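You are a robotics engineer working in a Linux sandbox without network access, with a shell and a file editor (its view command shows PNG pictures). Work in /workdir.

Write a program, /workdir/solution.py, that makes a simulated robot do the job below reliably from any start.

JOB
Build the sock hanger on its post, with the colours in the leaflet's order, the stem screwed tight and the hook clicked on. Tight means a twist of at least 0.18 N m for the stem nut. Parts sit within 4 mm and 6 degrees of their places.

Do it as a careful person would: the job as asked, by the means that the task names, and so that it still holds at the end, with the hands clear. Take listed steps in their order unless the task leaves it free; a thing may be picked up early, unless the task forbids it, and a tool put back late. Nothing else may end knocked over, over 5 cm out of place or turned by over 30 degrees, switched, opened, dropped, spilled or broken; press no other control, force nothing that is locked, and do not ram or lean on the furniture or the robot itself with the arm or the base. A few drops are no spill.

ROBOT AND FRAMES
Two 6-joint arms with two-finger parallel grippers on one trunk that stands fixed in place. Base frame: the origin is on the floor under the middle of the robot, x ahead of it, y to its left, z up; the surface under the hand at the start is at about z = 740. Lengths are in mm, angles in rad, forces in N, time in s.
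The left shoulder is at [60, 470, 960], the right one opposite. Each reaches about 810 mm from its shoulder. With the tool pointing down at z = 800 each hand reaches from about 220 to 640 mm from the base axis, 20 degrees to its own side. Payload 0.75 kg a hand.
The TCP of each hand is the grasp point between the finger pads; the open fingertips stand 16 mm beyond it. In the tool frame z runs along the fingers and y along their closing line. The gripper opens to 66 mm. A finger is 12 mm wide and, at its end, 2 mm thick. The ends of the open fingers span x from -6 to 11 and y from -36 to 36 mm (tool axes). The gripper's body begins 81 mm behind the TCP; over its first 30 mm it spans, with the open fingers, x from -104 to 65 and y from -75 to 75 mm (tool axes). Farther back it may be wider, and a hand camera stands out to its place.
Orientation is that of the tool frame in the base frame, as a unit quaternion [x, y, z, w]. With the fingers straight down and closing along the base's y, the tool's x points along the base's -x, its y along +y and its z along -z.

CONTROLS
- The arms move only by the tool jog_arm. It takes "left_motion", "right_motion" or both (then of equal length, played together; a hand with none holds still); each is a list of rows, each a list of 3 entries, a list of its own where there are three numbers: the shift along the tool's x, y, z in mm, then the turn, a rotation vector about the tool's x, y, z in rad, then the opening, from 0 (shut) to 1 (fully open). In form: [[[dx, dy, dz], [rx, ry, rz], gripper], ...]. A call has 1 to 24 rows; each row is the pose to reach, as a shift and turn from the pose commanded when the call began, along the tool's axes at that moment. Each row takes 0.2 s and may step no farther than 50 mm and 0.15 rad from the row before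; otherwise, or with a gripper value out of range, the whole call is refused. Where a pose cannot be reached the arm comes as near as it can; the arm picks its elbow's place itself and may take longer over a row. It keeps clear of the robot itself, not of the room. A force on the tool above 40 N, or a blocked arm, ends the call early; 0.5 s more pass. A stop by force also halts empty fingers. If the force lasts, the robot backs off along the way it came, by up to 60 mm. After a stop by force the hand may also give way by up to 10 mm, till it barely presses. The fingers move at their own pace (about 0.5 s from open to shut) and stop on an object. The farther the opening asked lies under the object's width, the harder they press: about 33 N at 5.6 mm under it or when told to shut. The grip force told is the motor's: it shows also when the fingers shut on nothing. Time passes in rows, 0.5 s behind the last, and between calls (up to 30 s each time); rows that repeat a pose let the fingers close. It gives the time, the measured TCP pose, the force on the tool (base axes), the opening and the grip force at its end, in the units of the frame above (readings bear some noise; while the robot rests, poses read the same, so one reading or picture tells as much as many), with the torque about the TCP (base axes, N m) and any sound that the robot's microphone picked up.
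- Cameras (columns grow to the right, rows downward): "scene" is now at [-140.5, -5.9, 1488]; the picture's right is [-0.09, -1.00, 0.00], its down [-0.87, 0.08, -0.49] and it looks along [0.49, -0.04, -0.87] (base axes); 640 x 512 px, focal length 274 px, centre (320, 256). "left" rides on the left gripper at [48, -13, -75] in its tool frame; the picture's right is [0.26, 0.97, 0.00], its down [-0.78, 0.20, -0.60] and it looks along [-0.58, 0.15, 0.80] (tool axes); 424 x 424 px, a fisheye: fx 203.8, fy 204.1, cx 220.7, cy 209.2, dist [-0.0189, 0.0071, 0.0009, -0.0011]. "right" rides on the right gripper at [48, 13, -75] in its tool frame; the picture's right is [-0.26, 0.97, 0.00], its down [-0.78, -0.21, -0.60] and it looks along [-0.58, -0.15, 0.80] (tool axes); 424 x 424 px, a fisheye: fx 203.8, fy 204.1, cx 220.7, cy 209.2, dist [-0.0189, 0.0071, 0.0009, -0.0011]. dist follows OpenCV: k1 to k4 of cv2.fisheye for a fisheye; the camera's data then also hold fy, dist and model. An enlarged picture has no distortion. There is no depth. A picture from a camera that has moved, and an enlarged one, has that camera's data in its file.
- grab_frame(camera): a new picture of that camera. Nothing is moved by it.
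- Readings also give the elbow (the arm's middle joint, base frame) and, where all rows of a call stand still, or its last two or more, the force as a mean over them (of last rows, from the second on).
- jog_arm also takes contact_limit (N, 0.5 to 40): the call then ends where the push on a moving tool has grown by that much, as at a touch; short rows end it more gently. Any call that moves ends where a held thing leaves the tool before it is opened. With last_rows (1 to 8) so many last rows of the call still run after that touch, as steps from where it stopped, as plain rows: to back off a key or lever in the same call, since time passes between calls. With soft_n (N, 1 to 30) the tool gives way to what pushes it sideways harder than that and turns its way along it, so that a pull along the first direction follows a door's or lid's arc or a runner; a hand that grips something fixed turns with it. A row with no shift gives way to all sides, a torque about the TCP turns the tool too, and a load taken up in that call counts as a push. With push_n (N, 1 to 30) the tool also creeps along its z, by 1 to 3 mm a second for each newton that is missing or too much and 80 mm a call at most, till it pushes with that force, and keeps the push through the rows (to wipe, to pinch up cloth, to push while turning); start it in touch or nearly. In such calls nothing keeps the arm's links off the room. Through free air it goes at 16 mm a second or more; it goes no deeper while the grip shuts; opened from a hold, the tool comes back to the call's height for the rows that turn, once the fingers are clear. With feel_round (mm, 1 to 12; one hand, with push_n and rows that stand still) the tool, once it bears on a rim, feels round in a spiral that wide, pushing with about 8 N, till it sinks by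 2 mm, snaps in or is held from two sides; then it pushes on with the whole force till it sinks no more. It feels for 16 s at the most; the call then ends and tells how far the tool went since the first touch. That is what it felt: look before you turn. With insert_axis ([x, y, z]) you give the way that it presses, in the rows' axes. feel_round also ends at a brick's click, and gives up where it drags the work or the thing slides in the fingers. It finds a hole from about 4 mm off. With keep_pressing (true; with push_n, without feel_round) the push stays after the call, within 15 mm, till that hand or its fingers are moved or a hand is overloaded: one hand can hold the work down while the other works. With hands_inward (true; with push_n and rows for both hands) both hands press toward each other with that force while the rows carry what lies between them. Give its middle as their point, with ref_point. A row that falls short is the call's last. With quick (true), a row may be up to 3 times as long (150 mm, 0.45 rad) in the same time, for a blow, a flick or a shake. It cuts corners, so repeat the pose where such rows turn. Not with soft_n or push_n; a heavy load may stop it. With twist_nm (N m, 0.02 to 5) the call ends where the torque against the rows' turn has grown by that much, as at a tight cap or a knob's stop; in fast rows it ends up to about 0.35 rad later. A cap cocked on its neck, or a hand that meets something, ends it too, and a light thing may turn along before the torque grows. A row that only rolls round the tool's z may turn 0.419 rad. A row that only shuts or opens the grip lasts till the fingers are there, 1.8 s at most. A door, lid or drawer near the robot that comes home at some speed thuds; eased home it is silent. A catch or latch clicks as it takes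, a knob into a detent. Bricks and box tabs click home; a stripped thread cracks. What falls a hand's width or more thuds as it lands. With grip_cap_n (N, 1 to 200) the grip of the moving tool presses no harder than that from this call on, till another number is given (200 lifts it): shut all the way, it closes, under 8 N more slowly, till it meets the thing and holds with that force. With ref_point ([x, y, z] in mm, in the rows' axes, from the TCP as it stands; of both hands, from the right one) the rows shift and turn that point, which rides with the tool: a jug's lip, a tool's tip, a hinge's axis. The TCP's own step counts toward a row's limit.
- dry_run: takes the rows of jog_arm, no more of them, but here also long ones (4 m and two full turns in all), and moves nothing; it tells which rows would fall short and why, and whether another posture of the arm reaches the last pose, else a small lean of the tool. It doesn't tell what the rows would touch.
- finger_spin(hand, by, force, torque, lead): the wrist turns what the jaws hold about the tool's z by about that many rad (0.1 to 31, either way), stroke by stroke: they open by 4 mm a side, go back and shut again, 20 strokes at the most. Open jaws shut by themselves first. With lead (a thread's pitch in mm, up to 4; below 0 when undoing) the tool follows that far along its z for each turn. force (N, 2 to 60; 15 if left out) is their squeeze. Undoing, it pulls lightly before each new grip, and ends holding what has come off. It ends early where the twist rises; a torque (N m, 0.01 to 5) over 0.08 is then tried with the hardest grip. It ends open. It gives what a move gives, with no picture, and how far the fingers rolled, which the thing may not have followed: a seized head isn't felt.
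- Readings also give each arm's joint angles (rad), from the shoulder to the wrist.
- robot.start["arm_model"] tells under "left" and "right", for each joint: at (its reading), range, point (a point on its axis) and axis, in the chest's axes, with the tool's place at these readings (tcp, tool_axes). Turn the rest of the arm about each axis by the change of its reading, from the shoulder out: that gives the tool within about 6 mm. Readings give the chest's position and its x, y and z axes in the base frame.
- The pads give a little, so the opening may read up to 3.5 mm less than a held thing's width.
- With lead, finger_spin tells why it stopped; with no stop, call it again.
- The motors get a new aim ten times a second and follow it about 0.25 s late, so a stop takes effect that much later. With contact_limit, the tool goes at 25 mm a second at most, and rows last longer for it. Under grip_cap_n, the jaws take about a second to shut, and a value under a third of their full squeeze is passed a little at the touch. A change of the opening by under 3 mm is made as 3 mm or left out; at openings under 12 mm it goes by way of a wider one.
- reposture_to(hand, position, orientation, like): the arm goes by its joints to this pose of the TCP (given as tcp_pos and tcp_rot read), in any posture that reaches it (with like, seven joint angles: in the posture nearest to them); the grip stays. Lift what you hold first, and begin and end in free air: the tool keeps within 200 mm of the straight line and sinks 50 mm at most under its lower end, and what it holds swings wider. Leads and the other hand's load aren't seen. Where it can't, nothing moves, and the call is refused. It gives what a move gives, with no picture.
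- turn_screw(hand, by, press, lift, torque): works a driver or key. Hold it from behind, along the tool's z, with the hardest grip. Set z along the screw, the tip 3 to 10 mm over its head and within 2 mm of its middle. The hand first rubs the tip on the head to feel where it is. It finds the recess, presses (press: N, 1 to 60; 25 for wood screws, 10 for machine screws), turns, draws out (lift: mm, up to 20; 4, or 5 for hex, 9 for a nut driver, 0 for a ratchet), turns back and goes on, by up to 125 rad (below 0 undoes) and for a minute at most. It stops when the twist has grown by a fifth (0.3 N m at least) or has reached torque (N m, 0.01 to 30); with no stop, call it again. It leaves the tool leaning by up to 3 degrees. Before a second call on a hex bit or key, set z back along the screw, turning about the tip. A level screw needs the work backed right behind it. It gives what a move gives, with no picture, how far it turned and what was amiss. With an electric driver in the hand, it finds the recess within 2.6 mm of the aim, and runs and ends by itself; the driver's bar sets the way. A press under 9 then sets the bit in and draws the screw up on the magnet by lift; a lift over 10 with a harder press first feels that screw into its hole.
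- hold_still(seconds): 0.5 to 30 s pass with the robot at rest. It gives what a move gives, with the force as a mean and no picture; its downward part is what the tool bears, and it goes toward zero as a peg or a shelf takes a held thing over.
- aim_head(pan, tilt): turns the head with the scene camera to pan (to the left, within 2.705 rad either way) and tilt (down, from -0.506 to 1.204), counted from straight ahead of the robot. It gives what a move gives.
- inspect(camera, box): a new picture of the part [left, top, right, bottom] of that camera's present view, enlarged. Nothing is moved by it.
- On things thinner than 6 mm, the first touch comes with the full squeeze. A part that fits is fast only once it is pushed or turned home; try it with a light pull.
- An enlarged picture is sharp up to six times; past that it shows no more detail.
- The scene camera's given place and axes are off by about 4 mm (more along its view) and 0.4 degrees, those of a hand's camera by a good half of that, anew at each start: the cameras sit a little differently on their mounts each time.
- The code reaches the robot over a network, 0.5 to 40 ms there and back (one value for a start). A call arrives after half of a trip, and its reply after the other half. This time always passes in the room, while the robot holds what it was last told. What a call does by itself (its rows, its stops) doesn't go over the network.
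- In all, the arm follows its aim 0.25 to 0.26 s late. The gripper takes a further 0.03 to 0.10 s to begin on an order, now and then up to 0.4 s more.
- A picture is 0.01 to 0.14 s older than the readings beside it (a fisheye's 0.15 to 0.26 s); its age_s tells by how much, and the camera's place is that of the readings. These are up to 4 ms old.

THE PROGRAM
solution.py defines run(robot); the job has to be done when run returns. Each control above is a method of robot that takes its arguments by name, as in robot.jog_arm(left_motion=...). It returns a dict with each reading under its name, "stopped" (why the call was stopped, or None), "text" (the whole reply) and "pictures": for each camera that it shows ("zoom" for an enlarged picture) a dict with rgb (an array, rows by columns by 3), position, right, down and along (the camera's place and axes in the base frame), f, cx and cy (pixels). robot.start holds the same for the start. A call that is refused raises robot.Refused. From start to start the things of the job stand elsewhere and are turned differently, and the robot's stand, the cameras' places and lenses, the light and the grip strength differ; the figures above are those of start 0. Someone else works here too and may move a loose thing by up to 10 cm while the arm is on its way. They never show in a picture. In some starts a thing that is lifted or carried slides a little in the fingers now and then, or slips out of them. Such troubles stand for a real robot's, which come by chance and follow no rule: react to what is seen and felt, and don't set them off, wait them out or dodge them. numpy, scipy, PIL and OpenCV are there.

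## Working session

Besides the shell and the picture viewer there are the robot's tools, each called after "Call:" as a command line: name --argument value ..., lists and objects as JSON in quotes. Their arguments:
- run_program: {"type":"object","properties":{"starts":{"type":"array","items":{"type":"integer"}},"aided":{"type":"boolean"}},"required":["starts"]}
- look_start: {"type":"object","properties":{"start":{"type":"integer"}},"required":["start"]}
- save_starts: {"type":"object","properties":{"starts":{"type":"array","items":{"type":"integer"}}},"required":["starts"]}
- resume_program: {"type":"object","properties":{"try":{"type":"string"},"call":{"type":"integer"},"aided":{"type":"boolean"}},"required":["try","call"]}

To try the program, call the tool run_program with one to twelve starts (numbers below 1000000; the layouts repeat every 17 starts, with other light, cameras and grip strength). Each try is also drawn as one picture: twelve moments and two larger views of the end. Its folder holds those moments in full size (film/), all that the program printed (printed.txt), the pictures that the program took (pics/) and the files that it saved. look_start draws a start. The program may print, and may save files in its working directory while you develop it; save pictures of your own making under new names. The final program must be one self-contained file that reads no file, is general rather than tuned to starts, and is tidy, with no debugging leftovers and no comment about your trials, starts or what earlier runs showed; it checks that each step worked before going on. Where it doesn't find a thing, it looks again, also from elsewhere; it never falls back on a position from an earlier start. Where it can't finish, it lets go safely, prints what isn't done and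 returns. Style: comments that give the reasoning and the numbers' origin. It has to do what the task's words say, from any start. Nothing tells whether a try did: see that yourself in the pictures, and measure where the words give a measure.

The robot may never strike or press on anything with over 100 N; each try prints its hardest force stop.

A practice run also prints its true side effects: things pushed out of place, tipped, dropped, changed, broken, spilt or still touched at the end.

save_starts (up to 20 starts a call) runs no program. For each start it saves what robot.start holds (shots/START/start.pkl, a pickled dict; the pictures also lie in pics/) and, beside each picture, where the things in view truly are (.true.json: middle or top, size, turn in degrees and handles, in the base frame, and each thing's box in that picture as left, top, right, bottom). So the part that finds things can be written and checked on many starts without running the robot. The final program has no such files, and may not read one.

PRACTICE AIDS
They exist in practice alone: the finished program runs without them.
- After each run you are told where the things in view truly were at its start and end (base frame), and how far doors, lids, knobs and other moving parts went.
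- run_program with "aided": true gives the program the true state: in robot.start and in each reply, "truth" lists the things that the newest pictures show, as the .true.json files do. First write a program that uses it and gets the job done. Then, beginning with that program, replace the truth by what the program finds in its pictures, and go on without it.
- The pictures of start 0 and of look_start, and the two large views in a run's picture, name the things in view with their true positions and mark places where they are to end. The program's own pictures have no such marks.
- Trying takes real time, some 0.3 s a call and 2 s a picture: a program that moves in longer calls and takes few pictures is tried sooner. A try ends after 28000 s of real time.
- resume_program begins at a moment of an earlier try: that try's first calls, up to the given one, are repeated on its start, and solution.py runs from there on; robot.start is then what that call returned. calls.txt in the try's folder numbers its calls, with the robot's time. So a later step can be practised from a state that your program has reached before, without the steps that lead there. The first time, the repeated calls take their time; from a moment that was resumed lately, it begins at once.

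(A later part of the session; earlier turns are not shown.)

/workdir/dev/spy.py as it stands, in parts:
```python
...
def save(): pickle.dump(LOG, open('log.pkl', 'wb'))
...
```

Call:
run_program --starts '[400,401,402,403,404,405,406,407,408,409]'

```text
start 400: the program ran to its end; ended at 1451 s after 1025 calls; force stops 0; side effects: none; picture: runs/051_start400/film.png
truly, at the start (base frame, mm): blue peg arm middle [400.0, 193.0, 785.0], turned 27.0 degrees; green peg arm middle [407.0, -284.0, 785.0], turned -14.0 degrees; yellow peg arm middle [361.0, 272.0, 785.0], turned 27.0 degrees; pink peg arm middle [386.0, -369.0, 785.0], turned -14.0 degrees; blue peg arm middle [418.0, -241.0, 785.0], turned -14.0 degrees; green peg arm middle [380.0, 232.0, 785.0], turned 27.0 degrees; yellow peg arm middle [397.0, -327.0, 785.0], turned -14.0 degrees; pink peg arm middle [420.0, 154.0, 785.0], turned 27.0 degrees; locking disc middle [542.0, 262.0, 749.0], turned 73.0 degrees; stem nut middle [416.0, -490.0, 754.0], turned 43.0 degrees; swivel hook middle [694.0, -259.0, 747.0], turned 130.0 degrees; eight-sided hub middle [480.0, -50.0, 831.0], turned -90.0 degrees; arm rack middle [377.0, -299.0, 774.0], turned -104.0 degrees; arm rack middle [367.0, 201.0, 774.0], turned -63.0 degrees; peg board middle [565.0, -360.0, 751.0], turned -90.0 degrees
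truly, at the end (base frame, mm): blue peg arm middle [482.0, 46.0, 799.0], turned 89.0 degrees; green peg arm middle [546.0, -120.0, 799.0], turned -46.0 degrees; yellow peg arm middle [384.0, -48.0, 799.0], turned 179.0 degrees; pink peg arm middle [410.0, -116.0, 799.0], turned -136.0 degrees; blue peg arm middle [477.0, -146.0, 799.0], turned -91.0 degrees; green peg arm middle [414.0, 20.0, 799.0], turned 134.0 degrees; yellow peg arm middle [576.0, -53.0, 799.0], turned -1.0 degrees; pink peg arm middle [549.0, 16.0, 799.0], turned 44.0 degrees; locking disc middle [479.0, -50.0, 846.0], turned 69.0 degrees; stem nut middle [480.0, -50.0, 888.0], turned 171.0 degrees; swivel hook middle [480.0, -50.0, 952.0], turned -160.0 degrees; arm rack middle [379.0, -301.0, 774.0], turned -104.0 degrees; peg board middle [565.0, -360.0, 751.0], turned -90.0 degrees; arm rack middle [369.0, 193.0, 774.0], turned -64.0 degrees
The stem nut is down, and tightened with 0.38 N m.
The sock hanger is built.

start 401: the program ran to its end; ended at 1514 s after 1013 calls; force stops 0; side effects: none; picture: runs/051_start401/film.png
truly, at the start (base frame, mm): blue peg arm middle [425.0, 284.0, 785.0], turned 6.0 degrees; green peg arm middle [351.0, -315.0, 785.0], turned -2.0 degrees; yellow peg arm middle [416.0, 371.0, 785.0], turned 6.0 degrees; pink peg arm middle [348.0, -403.0, 785.0], turned -2.0 degrees; blue peg arm middle [353.0, -271.0, 785.0], turned -2.0 degrees; green peg arm middle [421.0, 327.0, 785.0], turned 6.0 degrees; yellow peg arm middle [349.0, -359.0, 785.0], turned -2.0 degrees; pink peg arm middle [429.0, 240.0, 785.0], turned 6.0 degrees; locking disc middle [539.0, 67.0, 749.0], turned 26.0 degrees; stem nut middle [534.0,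 -447.0, 754.0], turned 63.0 degrees; swivel hook middle [290.0, -162.0, 747.0], turned 129.0 degrees; arm rack middle [397.0, 303.0, 774.0], turned -84.0 degrees; eight-sided hub middle [430.0, 0.0, 831.0], turned -90.0 degrees; arm rack middle [325.0, -336.0, 774.0], turned -92.0 degrees; leaflet middle [749.0, 113.0, 873.0], turned -94.0 degrees; peg board middle [515.0, -310.0, 751.0], turned -90.0 degrees
truly, at the end (base frame, mm): blue peg arm middle [431.0, 96.0, 799.0], turned 89.0 degrees; green peg arm middle [497.0, -69.0, 799.0], turned -46.0 degrees; yellow peg arm middle [334.0, 1.0, 799.0], turned 179.0 degrees; pink peg arm middle [361.0, -67.0, 799.0], turned -136.0 degrees; blue peg arm middle [428.0, -96.0, 799.0], turned -91.0 degrees; green peg arm middle [363.0, 69.0, 799.0], turned 134.0 degrees; yellow peg arm middle [526.0, -2.0, 799.0], turned -1.0 degrees; pink peg arm middle [499.0, 67.0, 799.0], turned 44.0 degrees; locking disc middle [430.0, 0.0, 846.0], turned 46.0 degrees; stem nut middle [430.0, 0.0, 888.0], turned 7.0 degrees; swivel hook middle [430.0, 0.0, 952.0], turned 102.0 degrees; arm rack middle [327.0, -336.0, 774.0], turned -93.0 degrees; arm rack middle [401.0, 300.0, 774.0], turned -84.0 degrees; peg board middle [515.0, -310.0, 751.0], turned -90.0 degrees
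The stem nut is down, and tightened with 0.51 N m.
The sock hanger is built.

start 402: the program ran to its end; ended at 1639 s after 1050 calls; force stops 0; side effects: none; picture: runs/051_start402/film.png
truly, at the start (base frame, mm): blue peg arm middle [361.0, 306.0, 785.0], turned -1.0 degrees; green peg arm middle [360.0, -264.0, 785.0], turned -2.0 degrees; yellow peg arm middle [362.0, 394.0, 785.0], turned -1.0 degrees; pink peg arm middle [357.0, -352.0, 785.0], turned -2.0 degrees; blue peg arm middle [361.0, -220.0, 785.0], turned -2.0 degrees; green peg arm middle [361.0, 350.0, 785.0], turned -1.0 degrees; yellow peg arm middle [358.0, -308.0, 785.0], turned -2.0 degrees; pink peg arm middle [361.0, 262.0, 785.0], turned -1.0 degrees; locking disc middle [615.0, 296.0, 749.0], turned -81.0 degrees; stem nut middle [314.0, -405.0, 754.0], turned 112.0 degrees; swivel hook middle [572.0, -201.0, 753.0], turned 87.0 degrees; eight-sided hub middle [480.0, 50.0, 831.0], turned -90.0 degrees; arm rack middle [336.0, 329.0, 774.0], turned -91.0 degrees; arm rack middle [333.0, -285.0, 774.0], turned -92.0 degrees
truly, at the end (base frame, mm): blue peg arm middle [482.0, 146.0, 799.0], turned 89.0 degrees; green peg arm middle [546.0, -20.0, 799.0], turned -46.0 degrees; yellow peg arm middle [384.0, 52.0, 799.0], turned 179.0 degrees; pink peg arm middle [410.0, -17.0, 799.0], turned -136.0 degrees; blue peg arm middle [478.0, -46.0, 799.0], turned -91.0 degrees; green peg arm middle [414.0, 119.0, 799.0], turned 134.0 degrees; yellow peg arm middle [576.0, 48.0, 799.0], turned -1.0 degrees; pink peg arm middle [550.0, 116.0, 799.0], turned 44.0 degrees; locking disc middle [480.0, 50.0, 846.0], turned -87.0 degrees; stem nut middle [480.0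, 50.0, 888.0], turned -100.0 degrees; swivel hook middle [480.0, 50.0, 952.0], turned 111.0 degrees; arm rack middle [341.0, 325.0, 774.0], turned -90.0 degrees; arm rack middle [337.0, -284.0, 774.0], turned -93.0 degrees
The stem nut is down, and tightened with 0.42 N m.
Trying again, since the right arm was stopped: stopped in row 7 (right hand): the held thing left the tool; the commanded pose is now the measured one.
The sock hanger is built.

start 403: the program ran to its end; ended at 1424 s after 988 calls; force stops 0; side effects: none; picture: runs/051_start403/film.png
truly, at the start (base frame, mm): blue peg arm middle [362.0, 320.0, 785.0], turned -4.0 degrees; green peg arm middle [370.0, -253.0, 785.0], turned -3.0 degrees; yellow peg arm middle [368.0, 407.0, 785.0], turned -4.0 degrees; pink peg arm middle [365.0, -340.0, 785.0], turned -3.0 degrees; blue peg arm middle [372.0, -209.0, 785.0], turned -3.0 degrees; green peg arm middle [365.0, 364.0, 785.0], turned -4.0 degrees; yellow peg arm middle [368.0, -297.0, 785.0], turned -3.0 degrees; pink peg arm middle [358.0, 276.0, 785.0], turned -4.0 degrees; locking disc middle [511.0, 306.0, 749.0], turned 91.0 degrees; stem nut middle [274.0, -102.0, 754.0], turned -113.0 degrees; swivel hook middle [343.0, -71.0, 747.0], turned -47.0 degrees; eight-sided hub middle [430.0, 50.0, 831.0], turned -90.0 degrees; arm rack middle [338.0, 344.0, 774.0], turned -94.0 degrees; arm rack middle [343.0, -273.0, 774.0], turned -93.0 degrees; peg board middle [515.0, -260.0, 751.0], turned -90.0 degrees; leaflet middle [749.0, -20.0, 873.0], turned -95.0 degrees
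truly, at the end (base frame, mm): blue peg arm middle [433.0, 146.0, 799.0], turned 88.0 degrees; green peg arm middle [364.0, 120.0, 799.0], turned 133.0 degrees; yellow peg arm middle [526.0, 47.0, 799.0], turned -1.0 degrees; pink peg arm middle [360.0, -17.0, 799.0], turned -136.0 degrees; blue peg arm middle [427.0, -46.0, 799.0], turned -91.0 degrees; green peg arm middle [496.0, -20.0, 799.0], turned -47.0 degrees; yellow peg arm middle [334.0, 52.0, 799.0], turned 179.0 degrees; pink peg arm middle [500.0, 116.0, 799.0], turned 43.0 degrees; locking disc middle [430.0, 49.0, 846.0], turned -87.0 degrees; stem nut middle [430.0, 50.0, 888.0], turned 171.0 degrees; swivel hook middle [430.0, 50.0, 952.0], turned -160.0 degrees; arm rack middle [339.0, 338.0, 774.0], turned -93.0 degrees; arm rack middle [347.0, -272.0, 774.0], turned -92.0 degrees; peg board middle [515.0, -260.0, 751.0], turned -90.0 degrees
The stem nut is down, and tightened with 0.43 N m.
The sock hanger is built.

start 404: the program ran to its end; ended at 1957 s after 1408 calls; force stops 0; side effects: none; picture: runs/051_start404/film.png
truly, at the start (base frame, mm): blue peg arm middle [442.0, 212.0, 785.0], turned 22.0 degrees; green peg arm middle [377.0, -203.0, 785.0], turned -8.0 degrees; yellow peg arm middle [409.0, 294.0, 785.0], turned 22.0 degrees; pink peg arm middle [364.0, -290.0, 785.0], turned -8.0 degrees; blue peg arm middle [383.0, -160.0, 785.0], turned -8.0 degrees; green peg arm middle [425.0, 253.0, 785.0], turned 22.0 degrees; yellow peg arm middle [371.0, -247.0, 785.0], turned -8.0 degrees; pink peg arm middle [459.0, 172.0, 785.0], turned 22.0 degrees; locking disc middle [640.0, 174.0, 749.0], turned 55.0 degrees; stem nut middle [537.0,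 -111.0, 754.0], turned -51.0 degrees; swivel hook middle [658.0, -315.0, 747.0], turned -113.0 degrees; arm rack middle [348.0, -221.0, 774.0], turned -98.0 degrees; eight-sided hub middle [480.0, 50.0, 831.0], turned -90.0 degrees; arm rack middle [410.0, 223.0, 774.0], turned -68.0 degrees; peg board middle [565.0, -260.0, 751.0], turned -90.0 degrees
truly, at the end (base frame, mm): blue peg arm middle [482.0, 146.0, 799.0], turned 89.0 degrees; green peg arm middle [546.0, -20.0, 799.0], turned -46.0 degrees; yellow peg arm middle [576.0, 48.0, 799.0], turned -1.0 degrees; pink peg arm middle [411.0, -17.0, 799.0], turned -136.0 degrees; blue peg arm middle [478.0, -46.0, 799.0], turned -91.0 degrees; green peg arm middle [413.0, 119.0, 799.0], turned 134.0 degrees; yellow peg arm middle [384.0, 52.0, 799.0], turned 179.0 degrees; pink peg arm middle [549.0, 116.0, 799.0], turned 44.0 degrees; locking disc middle [480.0, 49.0, 846.0], turned 51.0 degrees; stem nut middle [480.0, 50.0, 888.0], turned 163.0 degrees; swivel hook middle [480.0, 50.0, 952.0], turned -179.0 degrees; arm rack middle [396.0, 253.0, 774.0], turned -51.0 degrees; arm rack middle [352.0, -219.0, 774.0], turned -98.0 degrees; peg board middle [565.0, -260.0, 751.0], turned -90.0 degrees
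Trying again, since the right arm was stopped: stopped in row 6 (right hand): the held thing left the tool; the commanded pose is now the measured one.
Trying again, since the pink peg arm could not be gripped.
Trying again, since the pink peg arm cannot be taken so that it can be mounted.
Trying again, since the pink peg arm cannot be taken so that it can be mounted.
Trying again, since the left arm was stopped: stopped in row 4 (left hand): the held thing left the tool; the commanded pose is now the measured one.
The stem nut is down, and tightened with 0.41 N m.
The sock hanger is built.

start 405: the program ran to its end; ended at 1414 s after 983 calls; force stops 0; side effects: none; picture: runs/051_start405/film.png
truly, at the start (base frame, mm): blue peg arm middle [472.0, 195.0, 785.0], turned -6.0 degrees; green peg arm middle [470.0, -251.0, 785.0], turned -1.0 degrees; yellow peg arm middle [481.0, 283.0, 785.0], turned -6.0 degrees; pink peg arm middle [469.0, -339.0, 785.0], turned -1.0 degrees; blue peg arm middle [471.0, -207.0, 785.0], turned -1.0 degrees; green peg arm middle [476.0, 239.0, 785.0], turned -6.0 degrees; yellow peg arm middle [469.0, -295.0, 785.0], turned -1.0 degrees; pink peg arm middle [467.0, 152.0, 785.0], turned -6.0 degrees; locking disc middle [368.0, -6.0, 749.0], turned 137.0 degrees; stem nut middle [324.0, -228.0, 754.0], turned 34.0 degrees; swivel hook middle [575.0, -275.0, 751.0], turned -128.0 degrees; eight-sided hub middle [480.0, -50.0, 831.0], turned -90.0 degrees; arm rack middle [444.0, -273.0, 774.0], turned -91.0 degrees; arm rack middle [449.0, 220.0, 774.0], turned -96.0 degrees
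truly, at the end (base frame, mm): blue peg arm middle [481.0, 46.0, 799.0], turned 89.0 degrees; green peg arm middle [547.0, -119.0, 799.0], turned -46.0 degrees; yellow peg arm middle [384.0, -49.0, 799.0], turned 179.0 degrees; pink peg arm middle [411.0, -118.0, 799.0], turned -136.0 degrees; blue peg arm middle [479.0, -147.0, 799.0], turned -91.0 degrees; green peg arm middle [413.0, 19.0, 799.0], turned 134.0 degrees; yellow peg arm middle [576.0, -52.0, 799.0], turned -1.0 degrees; pink peg arm middle [549.0, 17.0, 799.0], turned 44.0 degrees; locking disc middle [481.0, -50.0, 846.0], turned -43.0 degrees; stem nut middle [480.0, -50.0, 888.0], turned -125.0 degrees; swivel hook middle [480.0, -50.0, 952.0], turned -159.0 degrees; arm rack middle [446.0, -274.0, 774.0], turned -90.0 degrees; arm rack middle [448.0, 221.0, 774.0], turned -97.0 degrees
The stem nut is down, and tightened with 0.29 N m.
The sock hanger is built.

start 406: the program ran to its end; ended at 1518 s after 1063 calls; force stops 0; side effects: none; picture: runs/051_start406/film.png
truly, at the start (base frame, mm): blue peg arm middle [420.0, 269.0, 785.0], turned -1.0 degrees; green peg arm middle [468.0, -357.0, 785.0], turned 8.0 degrees; yellow peg arm middle [421.0, 357.0, 785.0], turned -1.0 degrees; pink peg arm middle [481.0, -445.0, 785.0], turned 8.0 degrees; blue peg arm middle [462.0, -314.0, 785.0], turned 8.0 degrees; green peg arm middle [420.0, 313.0, 785.0], turned -1.0 degrees; yellow peg arm middle [475.0, -401.0, 785.0], turned 8.0 degrees; pink peg arm middle [419.0, 225.0, 785.0], turned -1.0 degrees; locking disc middle [562.0, 304.0, 749.0], turned 172.0 degrees; stem nut middle [625.0, -209.0, 754.0], turned 54.0 degrees; swivel hook middle [712.0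, -383.0, 747.0], turned -1.0 degrees; arm rack middle [394.0, 291.0, 774.0], turned -91.0 degrees; eight-sided hub middle [530.0, -50.0, 831.0], turned -90.0 degrees; arm rack middle [446.0, -383.0, 774.0], turned -82.0 degrees
truly, at the end (base frame, mm): blue peg arm middle [532.0, 46.0, 799.0], turned 89.0 degrees; green peg arm middle [596.0, -120.0, 799.0], turned -46.0 degrees; yellow peg arm middle [626.0, -52.0, 799.0], turned -1.0 degrees; pink peg arm middle [460.0, -116.0, 799.0], turned -136.0 degrees; blue peg arm middle [528.0, -146.0, 799.0], turned -91.0 degrees; green peg arm middle [464.0, 20.0, 799.0], turned 134.0 degrees; yellow peg arm middle [434.0, -48.0, 799.0], turned 179.0 degrees; pink peg arm middle [599.0, 17.0, 799.0], turned 44.0 degrees; locking disc middle [530.0, -50.0, 846.0], turned -143.0 degrees; stem nut middle [530.0, -50.0, 888.0], turned 49.0 degrees; swivel hook middle [530.0, -50.0, 952.0], turned 159.0 degrees; arm rack middle [448.0, -380.0, 774.0], turned -82.0 degrees; arm rack middle [398.0, 290.0, 774.0], turned -91.0 degrees; peg board middle [618.0, -325.0, 751.0], turned -105.0 degrees
The stem nut is down, and tightened with 0.55 N m.
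The sock hanger is built.

start 407: the program ran to its end; ended at 1484 s after 1044 calls; force stops 0; side effects: none; picture: runs/051_start407/film.png
truly, at the start (base frame, mm): blue peg arm middle [471.0, 233.0, 785.0], turned -15.0 degrees; green peg arm middle [403.0, -395.0, 785.0], turned -36.0 degrees; yellow peg arm middle [493.0, 318.0, 785.0], turned -15.0 degrees; pink peg arm middle [351.0, -466.0, 785.0], turned -36.0 degrees; blue peg arm middle [429.0, -360.0, 785.0], turned -36.0 degrees; green peg arm middle [482.0, 275.0, 785.0], turned -15.0 degrees; yellow peg arm middle [377.0, -431.0, 785.0], turned -36.0 degrees; pink peg arm middle [459.0, 190.0, 785.0], turned -15.0 degrees; locking disc middle [683.0, 247.0, 749.0], turned 77.0 degrees; stem nut middle [446.0, -135.0, 754.0], turned -37.0 degrees; swivel hook middle [579.0, -188.0, 747.0], turned 2.0 degrees; eight-sided hub middle [480.0, -50.0, 831.0], turned -90.0 degrees; arm rack middle [370.0, -398.0, 774.0], turned -126.0 degrees
truly, at the end (base frame, mm): blue peg arm middle [482.0, 46.0, 799.0], turned 89.0 degrees; green peg arm middle [546.0, -120.0, 799.0], turned -46.0 degrees; yellow peg arm middle [384.0, -48.0, 799.0], turned 179.0 degrees; pink peg arm middle [411.0, -117.0, 799.0], turned -136.0 degrees; blue peg arm middle [478.0, -146.0, 799.0], turned -91.0 degrees; green peg arm middle [413.0, 19.0, 799.0], turned 134.0 degrees; yellow peg arm middle [576.0, -52.0, 799.0], turned -1.0 degrees; pink peg arm middle [549.0, 16.0, 799.0], turned 44.0 degrees; locking disc middle [479.0, -51.0, 846.0], turned -6.0 degrees; stem nut middle [480.0, -50.0, 888.0], turned -113.0 degrees; swivel hook middle [480.0, -50.0, 952.0], turned 90.0 degrees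; arm rack middle [377.0, -396.0, 774.0], turned -126.0 degrees; arm rack middle [454.0, 257.0, 774.0], turned -105.0 degrees; peg board middle [565.0, -360.0, 751.0], turned -90.0 degrees
The stem nut is down, and tightened with 0.45 N m.
The sock hanger is built.

start 408: the program ran to its end; ended at 1929 s after 1318 calls; force stops 0; side effects: none; picture: runs/051_start408/film.png
truly, at the start (base frame, mm): blue peg arm middle [375.0, 234.0, 785.0], turned -5.0 degrees; green peg arm middle [382.0, -327.0, 785.0], turned -5.0 degrees; yellow peg arm middle [382.0, 322.0, 785.0], turned -5.0 degrees; pink peg arm middle [375.0, -414.0, 785.0], turned -5.0 degrees; blue peg arm middle [386.0, -283.0, 785.0], turned -5.0 degrees; green peg arm middle [379.0, 278.0, 785.0], turned -5.0 degrees; yellow peg arm middle [378.0, -371.0, 785.0], turned -5.0 degrees; pink peg arm middle [372.0, 191.0, 785.0], turned -5.0 degrees; locking disc middle [576.0, 58.0, 749.0], turned -144.0 degrees; stem nut middle [301.0, -145.0, 754.0], turned 4.0 degrees; swivel hook middle [652.0, -120.0, 747.0], turned -64.0 degrees; eight-sided hub middle [430.0, 0.0, 831.0], turned -90.0 degrees; arm rack middle [352.0, 258.0, 774.0], turned -95.0 degrees; arm rack middle [355.0, -346.0, 774.0], turned -95.0 degrees
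truly, at the end (base frame, mm): blue peg arm middle [433.0, 96.0, 799.0], turned 89.0 degrees; green peg arm middle [497.0, -70.0, 799.0], turned -46.0 degrees; yellow peg arm middle [526.0, -2.0, 799.0], turned -1.0 degrees; pink peg arm middle [360.0, -66.0, 799.0], turned -137.0 degrees; blue peg arm middle [427.0, -96.0, 799.0], turned -91.0 degrees; green peg arm middle [364.0, 70.0, 799.0], turned 134.0 degrees; yellow peg arm middle [334.0, 2.0, 799.0], turned 179.0 degrees; pink peg arm middle [500.0, 66.0, 799.0], turned 44.0 degrees; locking disc middle [430.0, 0.0, 846.0], turned -146.0 degrees; stem nut middle [430.0, 0.0, 888.0], turned -88.0 degrees; swivel hook middle [430.0, 0.0, 952.0], turned 179.0 degrees; arm rack middle [361.0, -340.0, 774.0], turned -97.0 degrees; arm rack middle [355.0, 259.0, 774.0], turned -96.0 degrees; peg board middle [515.0, -310.0, 751.0], turned -90.0 degrees
Trying again, since the right arm was stopped: stopped in row 5 (right hand): the held thing left the tool; the commanded pose is now the measured one.
Trying again, since the yellow peg arm has slid in the fingers.
Trying again, since the cameras do not find the yellow peg arm over its seat.
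Trying again, since the right hand is hemmed in.
The stem nut is down, and tightened with 0.39 N m.
The sock hanger is built.

start 409: the program ran to its end; ended at 1497 s after 1060 calls; force stops 0; side effects: none; picture: runs/051_start409/film.png
truly, at the start (base frame, mm): blue peg arm middle [355.0, 268.0, 785.0], turned 0.0 degrees; green peg arm middle [380.0, -337.0, 785.0], turned 31.0 degrees; yellow peg arm middle [354.0, 356.0, 785.0], turned 0.0 degrees; pink peg arm middle [424.0, -413.0, 785.0], turned 31.0 degrees; blue peg arm middle [357.0, -299.0, 785.0], turned 31.0 degrees; green peg arm middle [354.0, 312.0, 785.0], turned 0.0 degrees; yellow peg arm middle [402.0, -375.0, 785.0], turned 31.0 degrees; pink peg arm middle [355.0, 224.0, 785.0], turned 0.0 degrees; locking disc middle [524.0, 317.0, 749.0], turned 51.0 degrees; stem nut middle [318.0, -123.0, 754.0], turned -171.0 degrees; swivel hook middle [553.0, -116.0, 747.0], turned -89.0 degrees; eight-sided hub middle [480.0, 0.0, 831.0], turned -90.0 degrees; arm rack middle [329.0, 290.0, 774.0], turned -90.0 degrees; arm rack middle [369.0, -369.0, 774.0], turned -59.0 degrees; peg board middle [565.0, -310.0, 751.0], turned -90.0 degrees
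truly, at the end (base frame, mm): blue peg arm middle [483.0, 96.0, 799.0], turned 88.0 degrees; green peg arm middle [546.0, -70.0, 799.0], turned -47.0 degrees; yellow peg arm middle [576.0, -3.0, 799.0], turned -2.0 degrees; pink peg arm middle [410.0, -66.0, 799.0], turned -137.0 degrees; blue peg arm middle [477.0, -96.0, 799.0], turned -92.0 degrees; green peg arm middle [414.0, 70.0, 799.0], turned 133.0 degrees; yellow peg arm middle [384.0, 2.0, 799.0], turned 178.0 degrees; pink peg arm middle [550.0, 66.0, 799.0], turned 43.0 degrees; locking disc middle [480.0, -1.0, 846.0], turned 76.0 degrees; stem nut middle [480.0, 0.0, 888.0], turned -175.0 degrees; swivel hook middle [480.0, 0.0, 952.0], turned 90.0 degrees; arm rack middle [373.0, -367.0, 774.0], turned -59.0 degrees; arm rack middle [334.0, 286.0, 774.0], turned -89.0 degrees; peg board middle [565.0, -310.0, 751.0], turned -90.0 degrees
The stem nut is down, and tightened with 0.43 N m.
The sock hanger is built.
```

```bash
cd /workdir && cmp solution.py runs/051_start409/solution.py && echo "solution.py is the tested build" && python3 - <<'E'
import glob
from PIL import Image, ImageDraw
out = Image.new('RGB', (5*380, 2*300))
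for k, d in enumerate(sorted(glob.glob('runs/051_*'))):
    im = Image.open(sorted(glob.glob(d + '/film/*.png'))[-1]).convert('RGB')
    w, h = im.size
    c = im.crop((int(w*.3), int(h*.14), int(w*.72), int(h*.555))).resize((380, 300), Image.LANCZOS)
    ImageDraw.Draw(c).text((4, 4), d[-3:], fill=(255, 255, 0))
    out.paste(c, (k % 5 * 380, k // 5 * 300))
out.save('pics/ends_051.png')
E
```

```text
solution.py is the tested build
```

View /workdir/pics/ends_051.png

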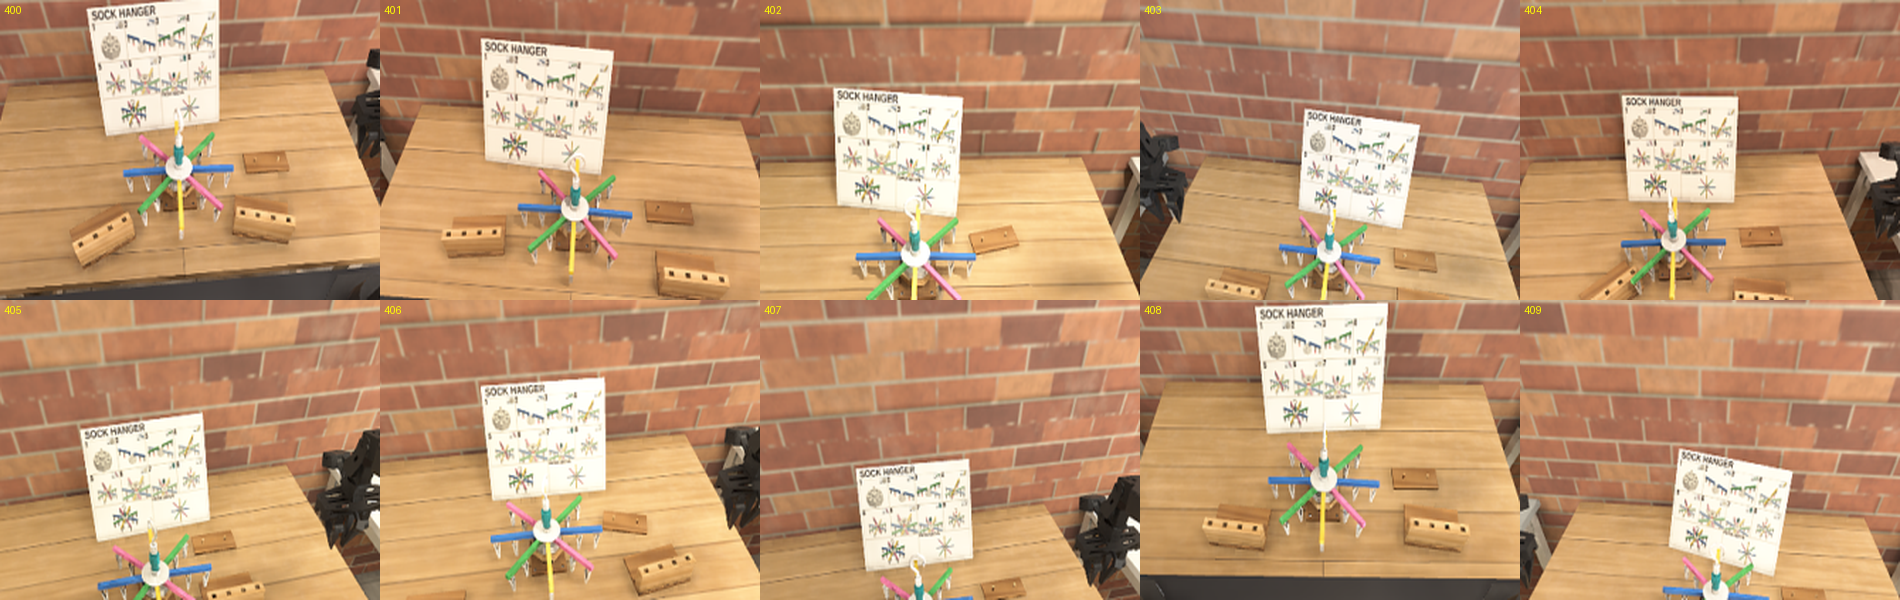

